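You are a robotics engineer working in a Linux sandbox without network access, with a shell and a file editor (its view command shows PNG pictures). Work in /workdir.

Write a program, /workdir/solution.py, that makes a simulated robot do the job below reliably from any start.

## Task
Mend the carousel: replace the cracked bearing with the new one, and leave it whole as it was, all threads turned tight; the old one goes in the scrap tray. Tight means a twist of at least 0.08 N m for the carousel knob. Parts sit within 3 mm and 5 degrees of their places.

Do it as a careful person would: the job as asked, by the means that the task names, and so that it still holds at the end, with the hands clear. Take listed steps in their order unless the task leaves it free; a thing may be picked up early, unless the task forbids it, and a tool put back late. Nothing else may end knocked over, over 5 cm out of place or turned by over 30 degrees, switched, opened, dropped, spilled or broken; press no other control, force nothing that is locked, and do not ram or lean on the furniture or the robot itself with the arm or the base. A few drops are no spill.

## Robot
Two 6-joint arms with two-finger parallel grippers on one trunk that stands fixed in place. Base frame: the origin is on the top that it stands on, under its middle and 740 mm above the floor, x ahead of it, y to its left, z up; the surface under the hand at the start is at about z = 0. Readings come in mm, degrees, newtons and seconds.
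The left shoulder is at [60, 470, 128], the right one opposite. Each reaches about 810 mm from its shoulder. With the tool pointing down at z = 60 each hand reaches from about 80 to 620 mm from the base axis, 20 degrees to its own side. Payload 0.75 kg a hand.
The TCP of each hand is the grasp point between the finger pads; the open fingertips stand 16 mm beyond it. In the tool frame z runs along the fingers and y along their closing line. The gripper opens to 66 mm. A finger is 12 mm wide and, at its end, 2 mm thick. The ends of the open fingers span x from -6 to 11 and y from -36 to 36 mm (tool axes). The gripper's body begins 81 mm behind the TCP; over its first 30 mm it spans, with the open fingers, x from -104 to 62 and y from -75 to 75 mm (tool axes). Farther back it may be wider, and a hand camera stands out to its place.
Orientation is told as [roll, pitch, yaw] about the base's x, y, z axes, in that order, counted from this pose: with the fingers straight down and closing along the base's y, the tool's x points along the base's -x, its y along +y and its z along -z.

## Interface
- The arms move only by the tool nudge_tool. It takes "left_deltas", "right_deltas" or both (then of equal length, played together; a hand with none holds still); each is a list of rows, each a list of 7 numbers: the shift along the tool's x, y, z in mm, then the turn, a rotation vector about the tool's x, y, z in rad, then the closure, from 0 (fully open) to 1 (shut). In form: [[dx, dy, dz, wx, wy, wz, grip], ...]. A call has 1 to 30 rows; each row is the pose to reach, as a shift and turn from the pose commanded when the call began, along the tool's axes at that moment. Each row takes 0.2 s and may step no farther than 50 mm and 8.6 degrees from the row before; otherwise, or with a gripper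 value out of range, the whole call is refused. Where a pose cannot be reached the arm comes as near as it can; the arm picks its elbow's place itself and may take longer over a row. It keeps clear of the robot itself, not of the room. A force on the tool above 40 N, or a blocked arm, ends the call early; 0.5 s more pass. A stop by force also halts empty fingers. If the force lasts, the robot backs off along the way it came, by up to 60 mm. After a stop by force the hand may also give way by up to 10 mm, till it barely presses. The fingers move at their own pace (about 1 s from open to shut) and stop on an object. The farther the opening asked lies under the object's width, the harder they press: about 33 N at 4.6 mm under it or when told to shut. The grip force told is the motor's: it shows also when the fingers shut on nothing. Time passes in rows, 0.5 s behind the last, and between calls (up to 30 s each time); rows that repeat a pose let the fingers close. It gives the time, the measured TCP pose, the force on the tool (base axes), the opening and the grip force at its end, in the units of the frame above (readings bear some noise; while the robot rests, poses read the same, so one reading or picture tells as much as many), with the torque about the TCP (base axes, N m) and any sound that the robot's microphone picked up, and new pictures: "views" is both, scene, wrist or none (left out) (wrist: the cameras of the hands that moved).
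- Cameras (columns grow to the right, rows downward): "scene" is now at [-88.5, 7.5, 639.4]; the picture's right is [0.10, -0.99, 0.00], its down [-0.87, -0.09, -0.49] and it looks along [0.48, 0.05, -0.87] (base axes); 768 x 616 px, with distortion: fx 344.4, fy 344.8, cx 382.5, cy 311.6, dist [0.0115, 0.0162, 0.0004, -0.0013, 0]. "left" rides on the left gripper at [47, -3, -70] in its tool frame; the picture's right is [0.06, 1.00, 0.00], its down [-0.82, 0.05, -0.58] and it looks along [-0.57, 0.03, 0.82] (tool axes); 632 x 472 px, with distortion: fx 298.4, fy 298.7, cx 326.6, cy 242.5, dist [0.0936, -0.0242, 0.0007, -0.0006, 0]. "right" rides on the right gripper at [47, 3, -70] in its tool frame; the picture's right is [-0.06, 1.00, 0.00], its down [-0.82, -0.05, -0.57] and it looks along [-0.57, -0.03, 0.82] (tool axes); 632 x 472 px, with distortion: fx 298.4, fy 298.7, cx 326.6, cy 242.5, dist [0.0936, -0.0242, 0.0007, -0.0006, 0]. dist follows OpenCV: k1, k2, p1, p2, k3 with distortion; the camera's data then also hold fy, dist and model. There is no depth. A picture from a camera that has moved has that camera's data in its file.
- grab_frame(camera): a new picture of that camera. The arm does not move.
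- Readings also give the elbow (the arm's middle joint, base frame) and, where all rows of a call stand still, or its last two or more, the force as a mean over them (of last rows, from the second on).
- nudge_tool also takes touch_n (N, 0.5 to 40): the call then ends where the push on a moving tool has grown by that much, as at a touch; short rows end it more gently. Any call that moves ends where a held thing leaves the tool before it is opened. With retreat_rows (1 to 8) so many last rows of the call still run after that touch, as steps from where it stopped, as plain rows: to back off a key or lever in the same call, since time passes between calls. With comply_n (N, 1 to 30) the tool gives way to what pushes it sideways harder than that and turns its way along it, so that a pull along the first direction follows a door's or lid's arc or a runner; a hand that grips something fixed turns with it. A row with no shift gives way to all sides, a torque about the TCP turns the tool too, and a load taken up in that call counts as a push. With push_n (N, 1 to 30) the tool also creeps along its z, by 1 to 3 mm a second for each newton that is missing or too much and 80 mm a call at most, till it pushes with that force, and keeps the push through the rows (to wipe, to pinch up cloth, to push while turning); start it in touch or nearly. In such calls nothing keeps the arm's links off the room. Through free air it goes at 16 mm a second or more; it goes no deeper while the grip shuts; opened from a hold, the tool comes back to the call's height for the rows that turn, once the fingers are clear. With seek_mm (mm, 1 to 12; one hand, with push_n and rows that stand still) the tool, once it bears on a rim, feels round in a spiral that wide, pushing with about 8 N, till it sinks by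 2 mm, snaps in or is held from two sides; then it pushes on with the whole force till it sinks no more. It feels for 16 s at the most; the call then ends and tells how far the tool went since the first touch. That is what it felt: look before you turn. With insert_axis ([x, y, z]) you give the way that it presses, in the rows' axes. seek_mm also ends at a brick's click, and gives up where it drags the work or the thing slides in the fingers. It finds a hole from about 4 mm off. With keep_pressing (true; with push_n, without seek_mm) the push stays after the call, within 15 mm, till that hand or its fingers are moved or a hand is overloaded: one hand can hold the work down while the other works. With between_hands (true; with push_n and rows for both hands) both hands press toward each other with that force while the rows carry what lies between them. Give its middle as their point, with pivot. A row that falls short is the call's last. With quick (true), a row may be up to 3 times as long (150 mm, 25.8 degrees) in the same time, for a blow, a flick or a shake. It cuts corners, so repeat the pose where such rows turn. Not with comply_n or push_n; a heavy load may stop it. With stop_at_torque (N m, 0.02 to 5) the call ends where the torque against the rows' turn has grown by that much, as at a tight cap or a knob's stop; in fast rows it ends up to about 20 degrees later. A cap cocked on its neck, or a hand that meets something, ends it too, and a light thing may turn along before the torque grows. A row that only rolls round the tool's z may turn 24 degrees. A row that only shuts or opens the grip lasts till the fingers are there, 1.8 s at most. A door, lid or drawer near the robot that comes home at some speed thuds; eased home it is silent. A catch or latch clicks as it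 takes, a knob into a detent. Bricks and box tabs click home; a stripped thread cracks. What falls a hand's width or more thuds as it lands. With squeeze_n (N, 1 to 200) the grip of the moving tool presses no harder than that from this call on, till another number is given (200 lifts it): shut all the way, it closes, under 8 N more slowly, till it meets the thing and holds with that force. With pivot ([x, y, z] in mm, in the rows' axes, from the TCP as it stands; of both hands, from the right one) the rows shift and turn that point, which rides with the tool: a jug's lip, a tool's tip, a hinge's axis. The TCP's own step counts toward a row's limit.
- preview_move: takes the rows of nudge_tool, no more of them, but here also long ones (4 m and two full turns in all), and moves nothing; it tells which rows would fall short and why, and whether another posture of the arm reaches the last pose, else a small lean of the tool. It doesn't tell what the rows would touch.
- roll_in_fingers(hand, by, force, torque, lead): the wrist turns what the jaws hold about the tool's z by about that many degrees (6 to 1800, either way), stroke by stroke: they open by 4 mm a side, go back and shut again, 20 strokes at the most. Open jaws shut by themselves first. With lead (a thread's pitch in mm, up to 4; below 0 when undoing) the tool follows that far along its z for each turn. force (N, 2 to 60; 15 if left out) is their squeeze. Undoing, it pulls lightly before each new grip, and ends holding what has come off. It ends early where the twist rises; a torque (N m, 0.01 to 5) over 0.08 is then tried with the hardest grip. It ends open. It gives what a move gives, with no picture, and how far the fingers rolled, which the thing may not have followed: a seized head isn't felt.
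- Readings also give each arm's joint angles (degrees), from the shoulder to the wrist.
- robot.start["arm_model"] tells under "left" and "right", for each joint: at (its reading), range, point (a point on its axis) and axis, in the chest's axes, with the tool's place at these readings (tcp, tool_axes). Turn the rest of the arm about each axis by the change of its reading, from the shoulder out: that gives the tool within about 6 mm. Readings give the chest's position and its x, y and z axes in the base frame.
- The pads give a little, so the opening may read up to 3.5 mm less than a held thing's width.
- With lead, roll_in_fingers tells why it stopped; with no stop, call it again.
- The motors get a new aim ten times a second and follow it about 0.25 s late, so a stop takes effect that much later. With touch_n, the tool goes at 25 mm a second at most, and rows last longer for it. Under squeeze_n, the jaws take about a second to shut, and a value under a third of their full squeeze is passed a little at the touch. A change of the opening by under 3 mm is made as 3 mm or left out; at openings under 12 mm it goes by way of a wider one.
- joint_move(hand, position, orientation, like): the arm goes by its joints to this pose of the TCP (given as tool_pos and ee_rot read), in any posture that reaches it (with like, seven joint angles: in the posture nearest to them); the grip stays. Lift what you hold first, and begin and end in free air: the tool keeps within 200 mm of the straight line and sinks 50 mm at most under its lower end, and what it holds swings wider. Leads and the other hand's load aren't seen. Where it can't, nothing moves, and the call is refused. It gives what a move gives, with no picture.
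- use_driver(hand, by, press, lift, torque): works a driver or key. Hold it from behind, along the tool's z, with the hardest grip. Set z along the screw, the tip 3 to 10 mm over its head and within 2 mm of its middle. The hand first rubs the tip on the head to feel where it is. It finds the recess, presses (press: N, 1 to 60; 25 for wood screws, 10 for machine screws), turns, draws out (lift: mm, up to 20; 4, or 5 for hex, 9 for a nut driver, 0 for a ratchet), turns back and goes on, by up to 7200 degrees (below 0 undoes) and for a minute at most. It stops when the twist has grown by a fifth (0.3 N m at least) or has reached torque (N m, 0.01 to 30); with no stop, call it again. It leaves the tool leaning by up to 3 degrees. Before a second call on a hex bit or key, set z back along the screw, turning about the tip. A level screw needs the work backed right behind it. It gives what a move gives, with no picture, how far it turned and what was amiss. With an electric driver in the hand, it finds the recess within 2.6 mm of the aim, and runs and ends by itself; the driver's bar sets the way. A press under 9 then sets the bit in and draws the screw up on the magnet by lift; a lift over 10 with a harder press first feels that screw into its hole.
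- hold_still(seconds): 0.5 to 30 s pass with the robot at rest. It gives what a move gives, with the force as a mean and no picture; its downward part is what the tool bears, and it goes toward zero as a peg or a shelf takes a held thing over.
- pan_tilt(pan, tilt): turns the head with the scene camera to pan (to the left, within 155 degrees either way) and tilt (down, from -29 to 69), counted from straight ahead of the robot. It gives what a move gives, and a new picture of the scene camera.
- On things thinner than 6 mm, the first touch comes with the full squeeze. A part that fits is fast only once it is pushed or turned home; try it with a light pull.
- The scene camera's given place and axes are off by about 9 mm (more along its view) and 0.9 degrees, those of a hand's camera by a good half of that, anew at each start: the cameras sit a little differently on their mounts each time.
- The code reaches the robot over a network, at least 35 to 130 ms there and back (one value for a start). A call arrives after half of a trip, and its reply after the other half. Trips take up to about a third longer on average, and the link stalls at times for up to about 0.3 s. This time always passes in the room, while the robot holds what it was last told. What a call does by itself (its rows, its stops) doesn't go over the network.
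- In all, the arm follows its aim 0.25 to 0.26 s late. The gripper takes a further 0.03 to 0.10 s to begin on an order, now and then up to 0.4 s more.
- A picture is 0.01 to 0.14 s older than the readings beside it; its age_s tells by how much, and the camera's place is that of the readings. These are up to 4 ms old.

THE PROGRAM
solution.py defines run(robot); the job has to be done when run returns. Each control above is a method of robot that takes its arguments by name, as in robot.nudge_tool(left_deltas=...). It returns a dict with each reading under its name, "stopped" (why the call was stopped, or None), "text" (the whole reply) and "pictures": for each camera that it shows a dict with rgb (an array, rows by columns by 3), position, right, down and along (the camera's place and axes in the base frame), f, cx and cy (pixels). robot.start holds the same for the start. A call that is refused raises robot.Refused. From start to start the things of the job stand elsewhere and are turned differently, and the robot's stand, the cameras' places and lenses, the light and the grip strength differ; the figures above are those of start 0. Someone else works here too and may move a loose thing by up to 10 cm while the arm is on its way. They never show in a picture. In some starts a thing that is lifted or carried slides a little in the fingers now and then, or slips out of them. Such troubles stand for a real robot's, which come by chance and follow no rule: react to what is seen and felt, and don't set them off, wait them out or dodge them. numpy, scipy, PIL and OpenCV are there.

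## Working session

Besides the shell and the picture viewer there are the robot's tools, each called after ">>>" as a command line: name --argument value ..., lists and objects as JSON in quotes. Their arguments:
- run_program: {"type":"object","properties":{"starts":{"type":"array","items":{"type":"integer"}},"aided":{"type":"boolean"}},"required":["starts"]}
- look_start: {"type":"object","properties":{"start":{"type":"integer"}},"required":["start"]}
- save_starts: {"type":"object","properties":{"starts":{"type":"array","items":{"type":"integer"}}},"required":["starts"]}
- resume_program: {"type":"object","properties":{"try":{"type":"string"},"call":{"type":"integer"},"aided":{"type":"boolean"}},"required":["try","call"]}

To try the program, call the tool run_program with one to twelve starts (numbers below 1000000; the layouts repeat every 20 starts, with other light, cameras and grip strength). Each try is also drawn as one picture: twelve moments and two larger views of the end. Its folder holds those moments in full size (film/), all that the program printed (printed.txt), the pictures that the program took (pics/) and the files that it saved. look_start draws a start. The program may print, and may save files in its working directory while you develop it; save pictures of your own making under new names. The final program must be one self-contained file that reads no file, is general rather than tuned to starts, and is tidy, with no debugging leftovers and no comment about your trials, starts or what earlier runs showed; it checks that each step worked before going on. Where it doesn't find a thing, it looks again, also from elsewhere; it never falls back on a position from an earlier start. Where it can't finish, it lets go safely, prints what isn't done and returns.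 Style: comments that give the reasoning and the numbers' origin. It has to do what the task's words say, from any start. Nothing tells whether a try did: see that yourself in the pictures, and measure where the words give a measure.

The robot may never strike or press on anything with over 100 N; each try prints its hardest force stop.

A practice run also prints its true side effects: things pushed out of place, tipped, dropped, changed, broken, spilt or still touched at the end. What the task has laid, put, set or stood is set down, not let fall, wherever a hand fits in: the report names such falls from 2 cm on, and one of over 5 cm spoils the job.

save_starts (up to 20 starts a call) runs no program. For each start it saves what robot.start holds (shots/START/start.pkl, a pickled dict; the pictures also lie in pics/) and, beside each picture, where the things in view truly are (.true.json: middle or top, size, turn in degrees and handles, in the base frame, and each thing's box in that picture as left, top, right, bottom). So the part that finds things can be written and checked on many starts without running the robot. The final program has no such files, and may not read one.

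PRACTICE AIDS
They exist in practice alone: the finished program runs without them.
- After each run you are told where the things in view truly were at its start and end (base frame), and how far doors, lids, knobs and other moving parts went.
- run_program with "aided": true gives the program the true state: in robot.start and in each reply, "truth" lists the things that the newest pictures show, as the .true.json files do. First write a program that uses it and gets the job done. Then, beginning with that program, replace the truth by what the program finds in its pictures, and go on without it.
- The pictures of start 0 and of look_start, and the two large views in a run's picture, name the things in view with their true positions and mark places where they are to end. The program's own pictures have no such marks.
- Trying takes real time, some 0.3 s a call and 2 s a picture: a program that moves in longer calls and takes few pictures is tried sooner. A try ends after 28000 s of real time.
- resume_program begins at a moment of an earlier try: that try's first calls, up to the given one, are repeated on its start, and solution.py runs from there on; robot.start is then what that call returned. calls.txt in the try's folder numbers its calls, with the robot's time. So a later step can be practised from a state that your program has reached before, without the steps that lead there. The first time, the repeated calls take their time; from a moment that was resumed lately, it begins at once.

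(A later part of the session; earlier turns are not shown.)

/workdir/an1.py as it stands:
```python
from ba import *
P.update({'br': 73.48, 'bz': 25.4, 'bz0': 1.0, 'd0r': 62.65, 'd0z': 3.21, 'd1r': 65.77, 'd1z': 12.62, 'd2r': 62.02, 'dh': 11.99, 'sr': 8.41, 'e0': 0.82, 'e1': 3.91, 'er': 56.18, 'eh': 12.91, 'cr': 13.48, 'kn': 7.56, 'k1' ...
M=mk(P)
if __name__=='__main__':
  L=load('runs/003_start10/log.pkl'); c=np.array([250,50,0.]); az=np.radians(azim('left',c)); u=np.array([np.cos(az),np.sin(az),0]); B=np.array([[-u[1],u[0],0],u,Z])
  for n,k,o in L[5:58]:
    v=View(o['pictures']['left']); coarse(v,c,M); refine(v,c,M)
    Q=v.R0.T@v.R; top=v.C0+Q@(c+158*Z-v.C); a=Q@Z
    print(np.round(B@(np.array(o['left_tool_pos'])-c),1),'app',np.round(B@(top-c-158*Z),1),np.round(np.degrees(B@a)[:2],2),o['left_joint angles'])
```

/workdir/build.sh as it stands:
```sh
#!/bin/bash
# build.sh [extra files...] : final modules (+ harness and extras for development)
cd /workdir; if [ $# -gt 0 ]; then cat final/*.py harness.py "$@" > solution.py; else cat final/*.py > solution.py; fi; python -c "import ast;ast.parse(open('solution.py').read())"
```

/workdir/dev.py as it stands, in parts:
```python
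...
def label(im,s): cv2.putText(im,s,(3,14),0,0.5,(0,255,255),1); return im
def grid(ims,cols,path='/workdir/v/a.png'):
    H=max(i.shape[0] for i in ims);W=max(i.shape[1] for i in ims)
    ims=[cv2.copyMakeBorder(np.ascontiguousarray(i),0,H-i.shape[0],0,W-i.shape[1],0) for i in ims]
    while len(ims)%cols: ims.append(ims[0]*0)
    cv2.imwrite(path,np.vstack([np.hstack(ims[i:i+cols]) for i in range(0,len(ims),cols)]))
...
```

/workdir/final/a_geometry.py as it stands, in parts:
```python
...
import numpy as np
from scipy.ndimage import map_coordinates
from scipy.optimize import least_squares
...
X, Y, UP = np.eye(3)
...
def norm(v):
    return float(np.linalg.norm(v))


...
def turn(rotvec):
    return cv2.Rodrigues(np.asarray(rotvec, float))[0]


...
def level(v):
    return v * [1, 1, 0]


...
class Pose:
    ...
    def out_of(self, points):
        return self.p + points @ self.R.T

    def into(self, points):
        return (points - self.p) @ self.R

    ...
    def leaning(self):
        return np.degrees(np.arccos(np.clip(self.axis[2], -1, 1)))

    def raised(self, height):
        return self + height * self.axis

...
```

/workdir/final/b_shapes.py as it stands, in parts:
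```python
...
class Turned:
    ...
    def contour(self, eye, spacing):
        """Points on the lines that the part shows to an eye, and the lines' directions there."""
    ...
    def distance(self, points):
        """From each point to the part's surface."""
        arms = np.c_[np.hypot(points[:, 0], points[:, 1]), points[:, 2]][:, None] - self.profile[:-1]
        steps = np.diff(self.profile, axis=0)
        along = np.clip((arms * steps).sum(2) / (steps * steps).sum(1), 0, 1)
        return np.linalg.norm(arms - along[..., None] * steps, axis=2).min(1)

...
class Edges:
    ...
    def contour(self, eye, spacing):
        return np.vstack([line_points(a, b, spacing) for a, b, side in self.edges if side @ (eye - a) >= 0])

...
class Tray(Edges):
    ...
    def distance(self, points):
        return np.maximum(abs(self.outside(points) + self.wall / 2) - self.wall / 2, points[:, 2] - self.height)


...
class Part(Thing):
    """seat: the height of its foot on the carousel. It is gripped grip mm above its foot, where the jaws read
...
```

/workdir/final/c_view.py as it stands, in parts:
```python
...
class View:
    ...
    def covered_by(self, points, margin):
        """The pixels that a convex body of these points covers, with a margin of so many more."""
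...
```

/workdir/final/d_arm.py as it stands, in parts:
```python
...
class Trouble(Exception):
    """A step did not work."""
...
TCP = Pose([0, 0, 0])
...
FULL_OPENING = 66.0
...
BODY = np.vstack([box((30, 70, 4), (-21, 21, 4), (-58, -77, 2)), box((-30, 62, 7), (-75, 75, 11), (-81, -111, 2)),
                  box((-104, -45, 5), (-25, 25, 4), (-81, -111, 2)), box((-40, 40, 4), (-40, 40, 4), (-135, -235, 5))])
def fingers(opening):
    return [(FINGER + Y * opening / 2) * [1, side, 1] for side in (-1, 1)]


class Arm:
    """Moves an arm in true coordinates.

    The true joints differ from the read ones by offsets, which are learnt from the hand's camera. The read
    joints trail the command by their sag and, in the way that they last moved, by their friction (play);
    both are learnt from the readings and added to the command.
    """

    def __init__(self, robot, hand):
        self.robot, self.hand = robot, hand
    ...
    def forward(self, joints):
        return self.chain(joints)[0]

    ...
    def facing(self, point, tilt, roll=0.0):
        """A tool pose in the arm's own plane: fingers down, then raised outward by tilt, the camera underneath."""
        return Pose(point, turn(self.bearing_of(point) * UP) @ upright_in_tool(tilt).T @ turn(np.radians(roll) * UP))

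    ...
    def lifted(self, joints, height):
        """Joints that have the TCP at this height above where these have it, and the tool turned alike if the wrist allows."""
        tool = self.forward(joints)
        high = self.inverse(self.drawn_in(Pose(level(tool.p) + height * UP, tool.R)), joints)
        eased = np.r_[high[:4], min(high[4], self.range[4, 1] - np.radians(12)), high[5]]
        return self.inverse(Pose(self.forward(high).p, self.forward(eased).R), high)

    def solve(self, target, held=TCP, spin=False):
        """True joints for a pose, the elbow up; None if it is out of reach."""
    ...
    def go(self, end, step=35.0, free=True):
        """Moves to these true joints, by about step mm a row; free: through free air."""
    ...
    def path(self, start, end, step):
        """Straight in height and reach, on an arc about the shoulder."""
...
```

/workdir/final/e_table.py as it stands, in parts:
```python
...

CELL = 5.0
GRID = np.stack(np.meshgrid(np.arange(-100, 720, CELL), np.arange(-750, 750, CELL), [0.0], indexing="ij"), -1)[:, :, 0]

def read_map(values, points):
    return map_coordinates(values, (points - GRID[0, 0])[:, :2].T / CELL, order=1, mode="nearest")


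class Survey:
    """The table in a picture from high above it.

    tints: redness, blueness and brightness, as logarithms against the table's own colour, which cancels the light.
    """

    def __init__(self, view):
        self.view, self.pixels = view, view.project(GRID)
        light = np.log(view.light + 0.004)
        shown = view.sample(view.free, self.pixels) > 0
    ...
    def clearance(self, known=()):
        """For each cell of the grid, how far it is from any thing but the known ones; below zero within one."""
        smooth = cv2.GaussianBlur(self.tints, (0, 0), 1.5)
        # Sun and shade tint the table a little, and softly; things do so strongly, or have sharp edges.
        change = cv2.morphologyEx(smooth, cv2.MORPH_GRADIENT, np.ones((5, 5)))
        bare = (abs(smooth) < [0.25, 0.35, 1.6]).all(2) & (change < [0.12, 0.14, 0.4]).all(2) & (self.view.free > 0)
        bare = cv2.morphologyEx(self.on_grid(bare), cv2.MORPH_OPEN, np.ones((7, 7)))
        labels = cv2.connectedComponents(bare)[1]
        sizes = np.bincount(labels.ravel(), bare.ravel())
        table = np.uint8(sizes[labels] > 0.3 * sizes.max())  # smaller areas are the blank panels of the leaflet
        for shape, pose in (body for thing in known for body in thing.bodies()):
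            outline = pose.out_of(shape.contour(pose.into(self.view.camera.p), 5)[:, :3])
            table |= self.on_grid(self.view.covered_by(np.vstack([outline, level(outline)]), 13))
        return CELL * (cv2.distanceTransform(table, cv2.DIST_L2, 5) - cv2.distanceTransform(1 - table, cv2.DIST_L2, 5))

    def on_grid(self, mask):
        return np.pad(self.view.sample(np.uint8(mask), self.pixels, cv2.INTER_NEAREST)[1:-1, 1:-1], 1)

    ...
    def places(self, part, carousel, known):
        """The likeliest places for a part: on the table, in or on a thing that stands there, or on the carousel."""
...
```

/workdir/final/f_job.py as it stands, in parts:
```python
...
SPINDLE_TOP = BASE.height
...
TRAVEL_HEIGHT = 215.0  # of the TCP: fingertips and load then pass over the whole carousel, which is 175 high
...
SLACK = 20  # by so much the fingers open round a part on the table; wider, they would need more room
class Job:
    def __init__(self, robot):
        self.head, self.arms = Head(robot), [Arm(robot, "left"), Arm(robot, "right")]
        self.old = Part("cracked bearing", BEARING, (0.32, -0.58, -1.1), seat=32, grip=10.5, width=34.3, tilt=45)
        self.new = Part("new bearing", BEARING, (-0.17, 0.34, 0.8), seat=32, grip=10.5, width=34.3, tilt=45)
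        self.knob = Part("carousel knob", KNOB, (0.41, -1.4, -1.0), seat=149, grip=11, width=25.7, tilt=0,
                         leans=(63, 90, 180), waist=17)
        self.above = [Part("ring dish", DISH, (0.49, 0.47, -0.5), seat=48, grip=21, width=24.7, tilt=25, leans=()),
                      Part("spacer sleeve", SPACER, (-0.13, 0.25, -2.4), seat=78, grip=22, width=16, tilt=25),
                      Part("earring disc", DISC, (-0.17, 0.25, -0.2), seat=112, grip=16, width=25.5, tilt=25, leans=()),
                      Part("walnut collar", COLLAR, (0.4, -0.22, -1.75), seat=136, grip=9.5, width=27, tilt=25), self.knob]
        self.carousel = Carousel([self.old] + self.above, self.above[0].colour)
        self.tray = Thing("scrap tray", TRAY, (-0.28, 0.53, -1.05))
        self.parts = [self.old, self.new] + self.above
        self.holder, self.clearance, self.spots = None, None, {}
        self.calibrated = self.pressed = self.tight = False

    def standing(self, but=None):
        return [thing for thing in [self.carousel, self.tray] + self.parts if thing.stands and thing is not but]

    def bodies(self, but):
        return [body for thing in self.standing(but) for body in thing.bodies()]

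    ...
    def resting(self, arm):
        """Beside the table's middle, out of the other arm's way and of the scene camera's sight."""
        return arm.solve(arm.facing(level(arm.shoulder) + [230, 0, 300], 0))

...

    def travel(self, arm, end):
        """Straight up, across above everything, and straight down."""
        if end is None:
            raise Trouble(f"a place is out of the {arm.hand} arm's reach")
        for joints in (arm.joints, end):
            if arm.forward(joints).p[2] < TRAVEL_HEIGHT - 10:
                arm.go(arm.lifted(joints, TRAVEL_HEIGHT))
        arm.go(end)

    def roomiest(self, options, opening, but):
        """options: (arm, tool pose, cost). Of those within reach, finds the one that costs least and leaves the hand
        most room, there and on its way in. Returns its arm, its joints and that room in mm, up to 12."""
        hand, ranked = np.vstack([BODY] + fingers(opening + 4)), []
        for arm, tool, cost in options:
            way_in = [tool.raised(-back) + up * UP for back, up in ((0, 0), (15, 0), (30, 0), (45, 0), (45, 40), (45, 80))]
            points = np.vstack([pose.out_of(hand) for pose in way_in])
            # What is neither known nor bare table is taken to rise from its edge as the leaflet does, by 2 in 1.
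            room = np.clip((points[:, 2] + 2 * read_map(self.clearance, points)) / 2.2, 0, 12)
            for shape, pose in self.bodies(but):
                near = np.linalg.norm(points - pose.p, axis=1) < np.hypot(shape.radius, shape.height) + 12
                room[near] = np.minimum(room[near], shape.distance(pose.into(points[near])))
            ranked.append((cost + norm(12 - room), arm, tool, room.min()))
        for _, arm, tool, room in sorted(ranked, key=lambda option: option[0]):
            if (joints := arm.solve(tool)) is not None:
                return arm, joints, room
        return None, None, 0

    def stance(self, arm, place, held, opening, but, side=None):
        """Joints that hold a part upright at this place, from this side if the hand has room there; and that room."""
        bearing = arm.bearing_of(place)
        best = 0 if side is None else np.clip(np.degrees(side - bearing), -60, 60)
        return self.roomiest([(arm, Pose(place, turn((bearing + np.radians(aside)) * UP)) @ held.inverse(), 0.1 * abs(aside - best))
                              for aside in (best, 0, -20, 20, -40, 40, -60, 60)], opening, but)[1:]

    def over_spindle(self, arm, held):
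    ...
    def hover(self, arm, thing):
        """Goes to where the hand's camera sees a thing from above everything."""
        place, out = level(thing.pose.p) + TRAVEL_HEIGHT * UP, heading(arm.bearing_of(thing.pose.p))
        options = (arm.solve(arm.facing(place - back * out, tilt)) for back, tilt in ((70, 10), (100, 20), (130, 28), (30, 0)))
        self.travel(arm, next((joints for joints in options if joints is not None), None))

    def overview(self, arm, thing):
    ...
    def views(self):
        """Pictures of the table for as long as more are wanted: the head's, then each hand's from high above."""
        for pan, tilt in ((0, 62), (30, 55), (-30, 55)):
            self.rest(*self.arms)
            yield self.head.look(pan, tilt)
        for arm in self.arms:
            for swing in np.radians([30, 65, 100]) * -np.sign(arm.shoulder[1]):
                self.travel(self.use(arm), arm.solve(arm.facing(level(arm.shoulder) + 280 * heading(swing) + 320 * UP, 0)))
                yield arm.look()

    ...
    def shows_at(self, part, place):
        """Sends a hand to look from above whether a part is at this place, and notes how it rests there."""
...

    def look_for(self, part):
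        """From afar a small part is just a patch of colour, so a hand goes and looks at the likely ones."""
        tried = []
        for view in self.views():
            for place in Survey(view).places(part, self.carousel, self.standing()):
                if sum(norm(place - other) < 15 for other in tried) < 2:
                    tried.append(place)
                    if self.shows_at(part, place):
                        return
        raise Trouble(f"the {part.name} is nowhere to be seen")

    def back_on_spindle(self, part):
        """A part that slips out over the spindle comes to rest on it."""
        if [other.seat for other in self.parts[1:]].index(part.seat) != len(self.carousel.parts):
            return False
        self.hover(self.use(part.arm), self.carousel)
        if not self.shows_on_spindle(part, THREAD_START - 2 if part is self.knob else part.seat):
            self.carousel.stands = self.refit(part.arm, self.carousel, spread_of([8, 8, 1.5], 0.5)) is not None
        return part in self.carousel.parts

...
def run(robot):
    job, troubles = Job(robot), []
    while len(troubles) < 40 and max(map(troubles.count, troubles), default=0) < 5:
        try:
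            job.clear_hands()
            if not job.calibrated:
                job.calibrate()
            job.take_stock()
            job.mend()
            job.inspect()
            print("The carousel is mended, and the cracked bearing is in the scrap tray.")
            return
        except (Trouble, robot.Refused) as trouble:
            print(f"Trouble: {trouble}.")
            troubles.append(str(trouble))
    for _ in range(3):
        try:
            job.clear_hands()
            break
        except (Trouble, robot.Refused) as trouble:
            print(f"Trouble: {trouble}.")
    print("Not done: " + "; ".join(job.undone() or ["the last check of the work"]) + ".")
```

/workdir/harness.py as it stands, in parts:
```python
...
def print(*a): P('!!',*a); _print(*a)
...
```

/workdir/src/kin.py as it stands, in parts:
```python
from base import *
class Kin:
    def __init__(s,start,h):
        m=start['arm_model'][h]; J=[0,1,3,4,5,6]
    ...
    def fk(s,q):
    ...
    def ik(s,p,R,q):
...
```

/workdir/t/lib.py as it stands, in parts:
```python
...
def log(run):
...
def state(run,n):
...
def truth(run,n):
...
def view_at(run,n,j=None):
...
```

```bash
cd /workdir && cp -r final final_bak5 && python - <<'EOF'
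import re
p='final/e_table.py'; s=open(p).read()
s=s.replace('''class Survey:
    """The table in a picture''','''def room_over(clearance, points):
    """How far points are from the head's leaning post, the wall, and what may stand where the table is not bare.

    Such a thing is taken to rise from its edge by 2 in 1. If it is 80 mm wide it may be the leaflet, whose
    face leans back by as much, but whose sides are upright to its full height.
    """
    x, y, z = points.T
    wide = CELL * cv2.distanceTransform(np.uint8(clearance > -40), cv2.DIST_L2, 5) - 40
    from_leaflet = np.max([read_map(wide, points), read_map(wide, points - np.outer(z / 2, X)), z - LEAFLET_HEIGHT], 0)
    return np.min([np.hypot(x + 0.24 * z - 12, y) - 45, GRID[clearance > 0, 0].max() - x,
                   0.45 * z + 0.9 * read_map(clearance, points), 0.9 * from_leaflet], 0)


class Survey:
    """The table in a picture''')
s=s.replace('''CELL = 5.0
''','''LEAFLET_HEIGHT = 265.0
CELL = 5.0
''')
open(p,'w').write(s)

p='final/d_arm.py'; s=open(p).read()
s=s.replace('''        """Joints that have the TCP at this height above where these have it, and the tool turned alike if the wrist allows."""
        tool = self.forward(joints)
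''','''        """Joints that have the TCP at least this high above where these have it, the tool turned alike if the wrist allows."""
        tool = self.forward(joints)
        if tool.p[2] > height - 10:
            return joints
''')
open(p,'w').write(s)

p='final/f_job.py'; s=open(p).read()
s=s.replace('''        self.holder, self.clearance, self.spots = None, None, {}
''','''        self.holder, self.clearance, self.spots = None, np.full(GRID.shape[:2], 100.0), {}
''')
a=s.index('    def travel(self'); b=s.index('    def stance(self')
s=s[:a]+'''    def travel(self, arm, end):
        """Straight up, across above everything, and straight down."""
        if end is None:
            raise Trouble(f"a place is out of the {arm.hand} arm's reach")
        for height in (TRAVEL_HEIGHT, LEAFLET_HEIGHT + 45):
            up, across = arm.lifted(arm.joints, height), arm.lifted(end, height)
            passed = [arm.forward(joints).out_of(hand_points(FULL_OPENING)) for joints in np.linspace(up, across, 12)[1:-1]]
            if room_over(self.clearance, np.vstack(passed)).min() > 0:
                break
        if not np.array_equal(up, arm.joints):
            arm.go(up)
        if across is not end:
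            arm.go(across)
        arm.go(end)

    def roomiest(self, options, opening, but):
        """options: (arm, tool pose, cost). Of those within reach, finds the one that costs least and leaves the hand
        most room, there and on its way in. Returns its arm, its joints and that room in mm, up to 12."""
        ranked = []
        for arm, tool, cost in options:
            way_in = [tool.raised(-back) for back in (0, 15, 30, 45)]
            way_in += [way_in[-1] + up * UP for up in np.arange(40, TRAVEL_HEIGHT - way_in[-1].p[2], 40)]
            points = np.vstack([pose.out_of(hand_points(opening + 4)) for pose in way_in])
            room = np.clip(room_over(self.clearance, points), 0, 12)
            for shape, pose in self.bodies(but):
                near = np.linalg.norm(points - pose.p, axis=1) < np.hypot(shape.radius, shape.height) + 12
                room[near] = np.minimum(room[near], shape.distance(pose.into(points[near])))
            ranked.append((cost + norm(12 - room), arm, tool, room.min()))
        for _, arm, tool, room in sorted(ranked, key=lambda option: option[0]):
            if (joints := arm.solve(tool)) is not None:
                return arm, joints, room
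        return None, None, 0

'''+s[b:]
s=s.replace('''        options = (arm.solve(arm.facing(place - back * out, tilt)) for back, tilt in ((70, 10), (100, 20), (130, 28), (30, 0)))
        self.travel(arm, next((joints for joints in options if joints is not None), None))
''','''        options = [(arm, arm.facing(place - back * out, tilt), rank)
                   for rank, (back, tilt) in enumerate([(70, 10), (100, 20), (130, 28), (30, 0)])]
        self.travel(arm, self.roomiest(options, FULL_OPENING, thing)[1])
''')
s=s.replace('''        for pan, tilt in ((0, 62), (30, 55), (-30, 55)):
''','''        for pan, tilt in ((0, 62), (0, 62), (30, 55), (-30, 55), (15, 62), (-15, 62)):
''')
a=s.index('    def look_for(self'); b=s.index('    def back_on_spindle(self')
s=s[:a]+'''    def look_for(self, part):
        """From afar a small part is just a patch of colour, so a hand goes and looks at the likeliest one.
        If it is not there, it may have been moved meanwhile: so each look begins with a new picture."""
        tried = []
        for view in self.views():
            if places := Survey(view).places(part, self.carousel, self.standing()):
                tried.append(min(places, key=lambda place: sum(norm(place - other) < 15 for other in tried)))
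                if self.shows_at(part, tried[-1]):
                    return
        raise Trouble(f"the {part.name} is nowhere to be seen")

'''+s[b:]
s=s.replace('tilt=25, leans=()),\n                      Part("spacer','tilt=25, leans=(14,)),\n                      Part("spacer')
s=s.replace('tilt=25, leans=()),\n                      Part("walnut','tilt=25, leans=(14,)),\n                      Part("walnut')
s=s.replace('max(map(troubles.count, troubles), default=0) < 5','max(map(troubles.count, troubles), default=0) < 6')
open(p,'w').write(s)

p='final/d_arm.py'; s=open(p).read()
s=s.replace('''class Arm:
    """Moves''','''def hand_points(opening):
    return np.vstack([BODY] + fingers(opening))


class Arm:
    """Moves''')
open(p,'w').write(s)
EOF
grep -n "leans" final/f_job.py; cat dev.py | head -40; cat py
```

```text
19:                         leans=(63, 90, 180), waist=17)
20:        self.above = [Part("ring dish", DISH, (0.49, 0.47, -0.5), seat=48, grip=21, width=24.7, tilt=25, leans=(14,)),
22:                      Part("earring disc", DISC, (-0.17, 0.25, -0.2), seat=112, grip=16, width=25.5, tilt=25, leans=(14,)),
import glob,pickle,json,sys,time,numpy as np,cv2
np.set_printoptions(precision=2,suppress=True,linewidth=220)
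def src(upto='z'):
    return ''.join(open(f).read() for f in sorted(glob.glob('/workdir/final/*.py')) if f.split('/')[-1][0]<=upto)
def load(f):
    L=pickle.load(open(f,'rb'))
    for n,k,o in L:
        for p in o.get('pictures',{}).values():
            if p['rgb'].ndim<3: p['rgb']=cv2.imdecode(p['rgb'],1)[:,:,::-1].copy()
    return L
def overlay(v,fits,sc=2,mask=True,crop=None,flip=False):
    im=v.rgb[:,:,::-1].copy()
    if mask: im[(v.free==0),0]=np.minimum(im[(v.free==0),0].astype(int)+30,255)
    im=cv2.resize(im,None,fx=sc,fy=sc,interpolation=cv2.INTER_CUBIC); U=[]
    for f in fits:
        P,uv,n=f.outline()
        if len(P)==0: continue
        off,c=v.edges(uv,n,2); U.append(uv)
        for q,o,cc in zip(uv,off,c):
            cv2.circle(im,(int(round(((q[0]+.5)*sc-.5)*16)),int(round(((q[1]+.5)*sc-.5)*16))),10,(0,255,0) if abs(o)<0.8 and cc>2.5 else (0,0,255),-1,cv2.LINE_AA,4)
    if crop and U:
        U=np.vstack(U); c=(U.min(0)+U.max(0))/2*sc; x=int(np.clip(c[0]-crop[0]/2,0,max(im.shape[1]-crop[0],0))); y=int(np.clip(c[1]-crop[1]/2,0,max(im.shape[0]-crop[1],0))); im=im[y:y+crop[1],x:x+crop[0]]
    return np.ascontiguousarray(im[::-1,::-1] if flip else im)
def label(im,s): cv2.putText(im,s,(3,14),0,0.5,(0,255,255),1); return im
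def grid(ims,cols,path='/workdir/v/a.png'):
    H=max(i.shape[0] for i in ims);W=max(i.shape[1] for i in ims)
    ims=[cv2.copyMakeBorder(np.ascontiguousarray(i),0,H-i.shape[0],0,W-i.shape[1],0) for i in ims]
    while len(ims)%cols: ims.append(ims[0]*0)
    cv2.imwrite(path,np.vstack([np.hstack(ims[i:i+cols]) for i in range(0,len(ims),cols)]))
def shot(i):
    s=pickle.load(open(f'/workdir/shots/{i}/start.pkl','rb')); T={}
    for f in glob.glob(f'/workdir/shots/{i}/pics/*.true.json'):
        for t in json.load(open(f))['things']: T[t['name']]=t
    return s,T
def ba(fits,P,mk,free,its,minq=0.45,prior=1.0):
    """fits: [(Fit,key)]; mk(P,key)->stack. Adjusts shape parameters."""
    from scipy.spatial import cKDTree
    for it in range(its):
        H=np.eye(len(free))*prior; b=np.zeros(len(free))
        for f,key in fits:
#!/bin/bash
cd /workdir && PYTHONPATH=$PYTHONPATH:/workdir exec python "$@"
```

```bash
cd /workdir && cat > t/room.py <<'EOF'
from lib import *
old={}; exec(''.join(open(f).read() for f in sorted(glob.glob('/workdir/final_bak5/*.py'))),old)
for run in sorted(os.path.basename(d) for a in sys.argv[1:] for d in glob.glob(f'/workdir/runs/{a}*')):
    ks=sorted(int(f[:-4]) for f in os.listdir(f'/workdir/runs/{run}/snap')); out=[]; T=0;N=0; high=0
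    for k in ks[1:]:
        j=state(run,k)
        if j.clearance is None or j.holder is None or not j.carousel.stands: continue
        for part in j.parts:
            cases=[]
            if part.stands and part.pose.leaning()<12 and part is not j.old: cases.append(('t',part.pose.p,part.width+SLACK,part,part.side))
            if j.carousel.parts and part is list(j.carousel.parts)[-1]: cases.append(('s',j.carousel.pose.raised(j.carousel.parts[part]).p,66,j.carousel,None))
            if part in j.spots: cases.append(('p',j.spots[part],part.width+SLACK,part,None))
            for tag,place,op,but,side in cases:
                t=time.time(); q,r=j.stance(part.arm,place,part.held,op,but,side); T+=time.time()-t; N+=1
                j.roomiest=lambda *a:old['Job'].roomiest(j,*a); q0,r0=j.stance(part.arm,place,part.held,op,but,side); del j.roomiest
                if q is None or q0 is None: d=0 if q is q0 else 99
                else: d=np.degrees(abs(q-q0).max())
                s=f'{tag} {part.name[:9]} {place[:2].round()} {r0:.0f}>{r:.0f} d{d:.0f}'
                if (d>1 or r<r0-1.5) and s not in out: out.append(s)
                if q is not None:
                    a=part.arm
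                    for start in (j.resting(a),a.solve(j.carousel.pose.raised(SPINDLE_TOP+15),part.held,spin=True)):
                        up,ac=a.lifted(start,215),a.lifted(q,215)
                        m=room_over(j.clearance,np.vstack([a.forward(x).out_of(hand_points(66)) for x in np.linspace(up,ac,12)[1:-1]])).min()
                        s=f'HIGH {tag} {part.name[:9]} {place[:2].round()} {m:.0f}'
                        if m<=0 and s not in out: out.append(s)
    print(run,f'{T/max(N,1):.2f}s',out)
EOF
./py t/room.py 028 029 030 2>&1 | cut -c1-700
```

```text
Traceback (most recent call last):
  File "/workdir/t/room.py", line 14, in <module>
    t=time.time(); q,r=j.stance(part.arm,place,part.held,op,but,side); T+=time.time()-t; N+=1
                       ~~~~~~~~^^^^^^^^^^^^^^^^^^^^^^^^^^^^^^^^^^^^^^
  File "<string>", line 1031, in stance
  File "<string>", line 1017, in roomiest
  File "<string>", line 860, in room_over
IndexError: boolean index did not match indexed array along axis 0; size of axis is 164 but size of corresponding boolean axis is 152
```

```bash
cd /workdir && sed -i 's/^        for part in j.parts:/        if j.clearance.shape[0]<164: j.clearance=np.pad(j.clearance,((0,164-j.clearance.shape[0]),(0,0)),mode="edge")\n        for part in j.parts:/' t/room.py && ./py t/room.py 028 029 030 2>&1 | cut -c1-600
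```

```text
Traceback (most recent call last):
  File "/workdir/t/room.py", line 15, in <module>
    t=time.time(); q,r=j.stance(part.arm,place,part.held,op,but,side); T+=time.time()-t; N+=1
                       ~~~~~~~~^^^^^^^^^^^^^^^^^^^^^^^^^^^^^^^^^^^^^^
  File "<string>", line 1031, in stance
  File "<string>", line 1017, in roomiest
  File "<string>", line 860, in room_over
IndexError: boolean index did not match indexed array along axis 1; size of axis is 300 but size of corresponding boolean axis is 280
```

```bash
cd /workdir && grep -n "^GRID" final_bak4/e_table.py; sed -i 's/((0,164-j.clearance.shape\[0\]),(0,0))/((0,164-j.clearance.shape[0]),(10,10))/' t/room.py && ./py t/room.py 029 030 2>&1 | cut -c1-600
```

```text
6:GRID = np.stack(np.meshgrid(np.arange(-100, 660, CELL), np.arange(-700, 700, CELL), [0.0], indexing="ij"), -1)[:, :, 0]
029_start47 0.02s []
029_start48 0.02s ['t new beari [  87. -199.] 12>12 d141', 'p spacer sl [290. 450.] 12>9 d108', 'p walnut co [290. 380.] 12>12 d109', 'p walnut co [290. 390.] 12>12 d110', 't walnut co [292. 388.] 12>12 d110']
029_start49 0.02s ['p spacer sl [170. 270.] 12>9 d108', 'p walnut co [ 10. 240.] 12>11 d61']
029_start50 0.02s ['t new beari [ 172. -172.] 12>12 d136', 'p spacer sl [160. 270.] 12>5 d108', 'p walnut co [290. 380.] 12>12 d109', 'p walnut co [290. 390.] 12>12 d110', 'p ring dish [210. 260.] 12>12 d106', 'p spacer sl [290. 380.] 12>12 d106', 't carousel  [135.  93.] 12>12 d20', 't spacer sl [295. 377.] 12>12 d105', 't ring dish [212. 258.] 12>12 d105', 't spacer sl [295. 375.] 12>12 d106']
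029_start51 0.02s ['p walnut co [-10. 250.] 12>4 d111', 't walnut co [-11. 246.] 12>7 d110', 'p ring dish [110. 210.] 12>11 d55', 't spacer sl [83. 87.] 12>12 d45', 't walnut co [-11. 246.] 12>8 d110', 't walnut co [-11. 246.] 12>6 d110', 't carousel  [346. 421.] 12>12 d20', 't carousel  [346. 420.] 12>12 d20']
029_start52 0.02s ['p ring dish [300. 340.] 12>12 d85', 'p spacer sl [300. 470.] 12>12 d107', 'p earring d [260. 340.] 12>12 d109', 't earring d [264. 337.] 12>12 d107', 't spacer sl [303. 468.] 12>12 d106']
029_start53 0.02s ['p ring dish [300. 340.] 12>12 d85', 'p spacer sl [300. 490.] 12>11 d107', 'p walnut co [ 10. 240.] 12>12 d110', 't walnut co [  9. 235.] 12>11 d59', 't walnut co [  9. 235.] 12>12 d59', 't ring dish [304. 336.] 12>12 d84']
029_start54 0.02s ['p spacer sl [300. 390.] 12>12 d106', 'p spacer sl [300. 380.] 12>12 d106', 't spacer sl [305. 378.] 12>12 d104']
030_start47 0.02s ['p ring dish [130. 240.] 12>12 d107', 'p spacer sl [300. 460.] 12>12 d107', 't spacer sl [305. 460.] 12>12 d106', 't ring dish [131. 234.] 12>12 d107']
030_start52 0.02s ['p ring dish [300. 340.] 12>12 d85']
030_start53 0.02s ['p ring dish [120. 210.] 12>11 d55', 'p earring d [300. 330.] 12>12 d86', 't earring d [299. 331.] 12>12 d87', 'p ring dish [120. 210.] 12>12 d55']
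030_start55 0.02s ['t new beari [125. 100.] 12>12 d20', 'p earring d [130. 230.] 12>12 d108', 'p walnut co [250. 330.] 12>12 d110', 'p ring dish [120. 240.] 12>12 d107', 'p earring d [270. 360.] 12>12 d109', 't earring d [275. 356.] 12>12 d107', 't ring dish [120. 235.] 12>12 d106']
030_start56 0.02s ['p ring dish [-10. 250.] 12>7 d108', 'p earring d [230. 310.] 12>9 d109', 'p walnut co [270. 430.] 12>0 d112', 'p ring dish [-10. 250.] 12>6 d108', 't walnut co [274. 430.] 12>1 d110', 't earring d [232. 307.] 12>12 d109', 's cracked b [145. 148.] 12>12 d59', 't ring dish [  1. 245.] 12>8 d105', 't spacer sl [-50. 147.] 12>12 d48', 't new beari [187.  22.] 10>6 d218', 's new beari [146. 149.] 12>12 d59']
030_start57 0.02s ['p ring dish [230. 290.] 12>12 d107', 'p spacer sl [290. 550.] 12>12 d107', 'p spacer sl [300. 460.] 12>12 d107', 'p earring d [ 60. 230.] 12>12 d108', 't earring d [ 61. 231.] 12>12 d108', 't spacer sl [303. 459.] 12>12 d106', 't ring dish [235. 288.] 12>12 d106', 't ring dish [237. 368.] 12>0 d158']
030_start58 0.02s ['p spacer sl [ 50. 230.] 12>12 d55', 'p walnut co [220. 250.] 12>12 d89', 't walnut co [222. 246.] 12>12 d88']
030_start59 0.02s ['p ring dish [260. 290.] 12>12 d85', 'p spacer sl [320. 420.] 12>12 d105', 't ring dish [264. 289.] 12>12 d84']
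```

```bash
cd /workdir && cat > t/map.py <<'EOF'
from lib import *
ims=[]
for run in sys.argv[1:]:
    j=state(run,60); c=j.clearance
    wide = CELL * cv2.distanceTransform(np.uint8(c > -40), cv2.DIST_L2, 5) - 40
    im=np.zeros(c.shape+(3,),np.uint8)+200; im[c<0]=(90,90,90); im[wide<0]=(40,40,160)
    for x in range(0,720,100): im[int((x+100)/5),::3]=(0,255,255)
    for y in range(-700,750,100): im[::3,int((y+750)/5)]=(0,255,255)
    ims.append(label(cv2.resize(im[::-1,::-1],None,fx=2,fy=2,interpolation=cv2.INTER_NEAREST),run))
grid(ims,2)
EOF
./py t/map.py 030_start55 030_start56 030_start57 030_start59
```

```text
(no output)
```

View /workdir/v/a.png

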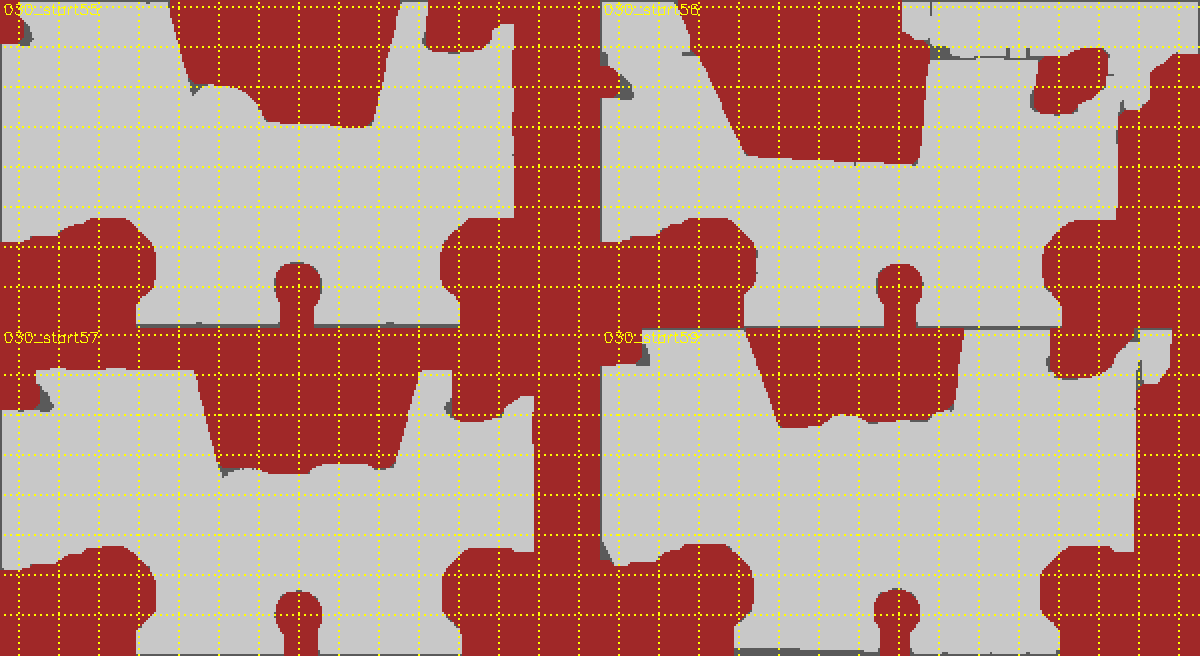

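```bash
cd /workdir && python - <<'EOF'
p='final/e_table.py'; s=open(p).read()
a=s.index('def room_over'); b=s.index('class Survey:')
s=s[:a]+'''def distance_to(cells):
    return CELL * cv2.distanceTransform(np.uint8(~cells), cv2.DIST_L2, 5)


def distance_to_leaflet(taken):
    """Of the cells that are taken, all may be the leaflet's that lie beyond the arms' feet and in an area 80 mm wide."""
    return distance_to((distance_to(~taken) > 40) & (GRID[..., 0] > 250)) - 40


def room_over(clearance, points):
    """How far points are from the head's leaning post, the wall, and what may stand where the table is not bare.
    That is taken to rise from its edge by 2 in 1, as the leaflet's face does; the leaflet's sides are upright."""
    (x, y, z), leaflet = points.T, distance_to_leaflet(clearance < 0)
    from_leaflet = np.max([read_map(leaflet, points), read_map(leaflet, points - np.outer(z / 2, X)), z - LEAFLET_HEIGHT], 0)
    return np.min([np.hypot(x + 0.24 * z - 12, y) - 45, GRID[clearance > 0, 0].max() - x,
                   0.45 * z + 0.9 * read_map(clearance, points), 0.9 * from_leaflet], 0)


'''+s[b:]
a=s.index('        table = np.uint8(sizes'); b=s.index('    def on_grid')
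s=s[:a]+'''        table = sizes[labels] > 0.3 * sizes.max()  # smaller areas are the blank panels of the leaflet
        hidden = np.zeros_like(table)
        for shape, pose in (body for thing in known for body in thing.bodies()):
            outline = pose.out_of(shape.contour(pose.into(self.view.camera.p), 5)[:, :3])
            hidden |= self.on_grid(self.view.covered_by(np.vstack([outline, level(outline)]), 13)) > 0
        # The leaflet stands across the table, and goes on behind a thing that hides it.
        leaflet = distance_to_leaflet(~table & ~hidden) < CELL
        across = label(leaflet | hidden, np.outer([0, 1, 0], [1, 1, 1]))[0]
        table = (table | hidden) & ~(hidden & np.isin(across, across[leaflet]))
        return distance_to(~table) - distance_to(table)

'''+s[b:]
open(p,'w').write(s)
p='final/a_geometry.py'; s=open(p).read()
s=s.replace('from scipy.ndimage import map_coordinates','from scipy import ndimage')
open(p,'w').write(s)
p='final/e_table.py'; s=open(p).read()
s=s.replace('return map_coordinates(','return ndimage.map_coordinates(').replace('across = label(','across = ndimage.label(')
s=s.replace('labels = cv2.connectedComponents(bare)[1]','labels = ndimage.label(bare)[0]')
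open(p,'w').write(s)
EOF
cat > t/map.py <<'EOF'
from lib import *
ims=[]
for run in sys.argv[1:]:
    ks=sorted(int(f[:-4]) for f in os.listdir(f'/workdir/runs/{run}/snap')); k=next(k for k in ks[1:] if state(run,k).spots); j=state(run,k)
    L=log(run); n=max(i for i in range(k+1) if 'scene' in L[i][2].get('pictures',{})); _,_,v=view_at(run,n,j)
    c=Survey(v).clearance(j.standing()); wide=distance_to_leaflet(c<0); T=truth(run,n)['leaflet']
    im=np.zeros(c.shape+(3,),np.uint8)+200; im[c<0]=(90,90,90); im[wide<0]=(40,40,160)
    im=cv2.resize(im,None,fx=1.33,fy=1.33,interpolation=cv2.INTER_NEAREST); px=lambda p:(int((p[1]+750)/5*1.33),int((p[0]+100)/5*1.33))
    R=turn(np.radians(T['yaw'])*UP); cv2.polylines(im,[np.array([px(np.array(T['centre'])+R@[a*210,b*96,0]) for a,b in ((1,1),(1,-1),(-1,-1),(-1,1))])],True,(0,255,0))
    for t in j.standing(): cv2.circle(im,px(t.pose.p),int(t.shape.radius/5*1.33),(255,0,0))
    ims.append(label(im[::-1,::-1].copy(),run))
grid(ims,3)
EOF
./py t/map.py 030_start55 030_start56 030_start57 030_start59 030_start58 029_start48 029_start49 029_start50 029_start51 029_start52 029_start53 029_start54
```

```text
(no output)
```

View /workdir/v/a.png

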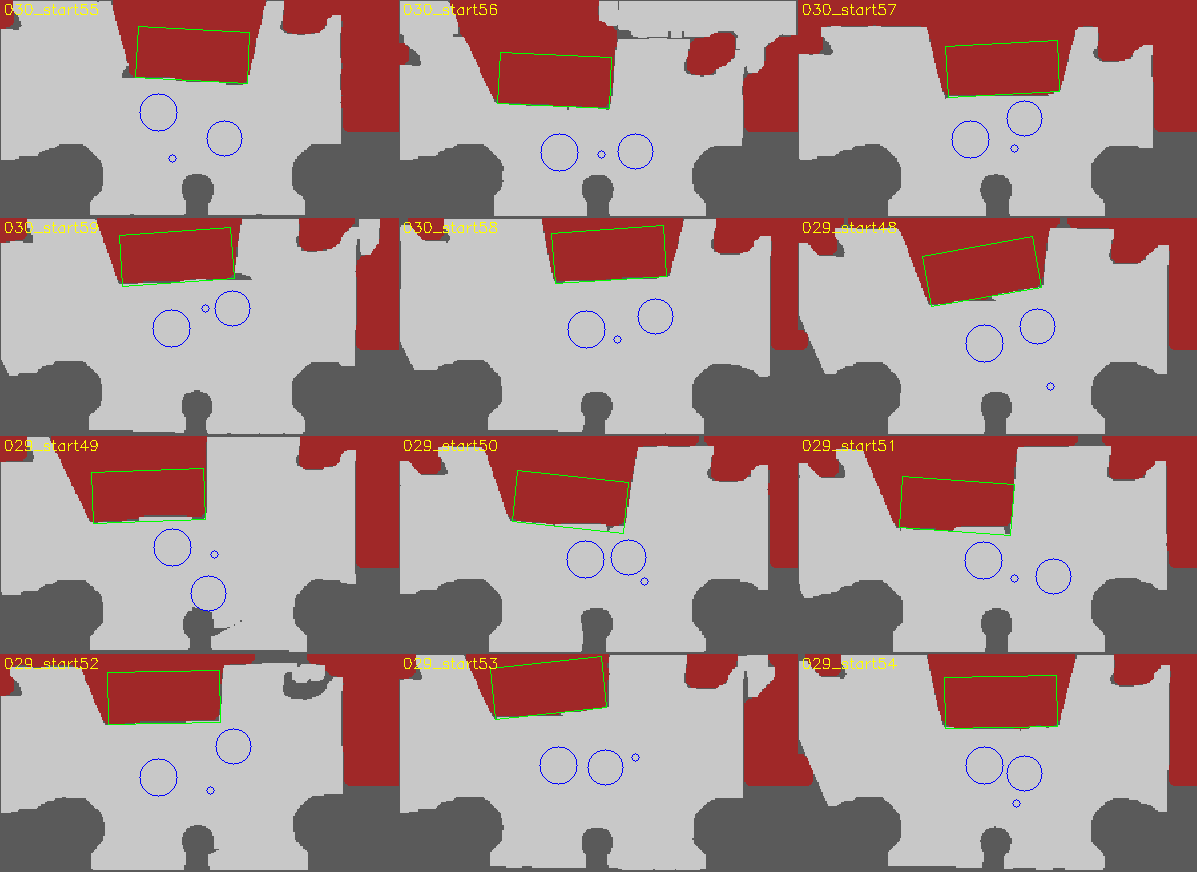

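```bash
cd /workdir && ./py t/room.py 029 030 2>&1 | cut -c1-600; ./py t/nb.py 030_start55 030_start59 029_start49 029_start51
```

```text
029_start47 0.02s []
029_start48 0.02s []
029_start49 0.02s []
029_start50 0.02s []
029_start51 0.02s ['t carousel  [346. 421.] 12>12 d20', 't carousel  [346. 420.] 12>12 d20']
029_start52 0.02s []
029_start53 0.02s []
029_start54 0.02s []
030_start47 0.02s []
030_start52 0.02s []
030_start53 0.02s []
030_start55 0.02s []
030_start56 0.02s ['t new beari [187.  22.] 10>6 d218']
030_start57 0.02s []
030_start58 0.02s []
030_start59 0.02s []
030_start55 tray 0.77 [-0.79  2.46] 0 0s new [5, 401, 235]
030_start59 tray 0.83 [1.26 0.4 ] -1 0s new [2, 140, 326]
029_start49 tray 0.67 [-3.64  3.8 ] 0 0s new [3, 167, 182]
029_start51 tray 0.94 [-0.24  3.03] 1 0s new [5, 187, 157]
```

```bash
cd /workdir && ./build.sh exp/none.py
```

```text
(no output)
```

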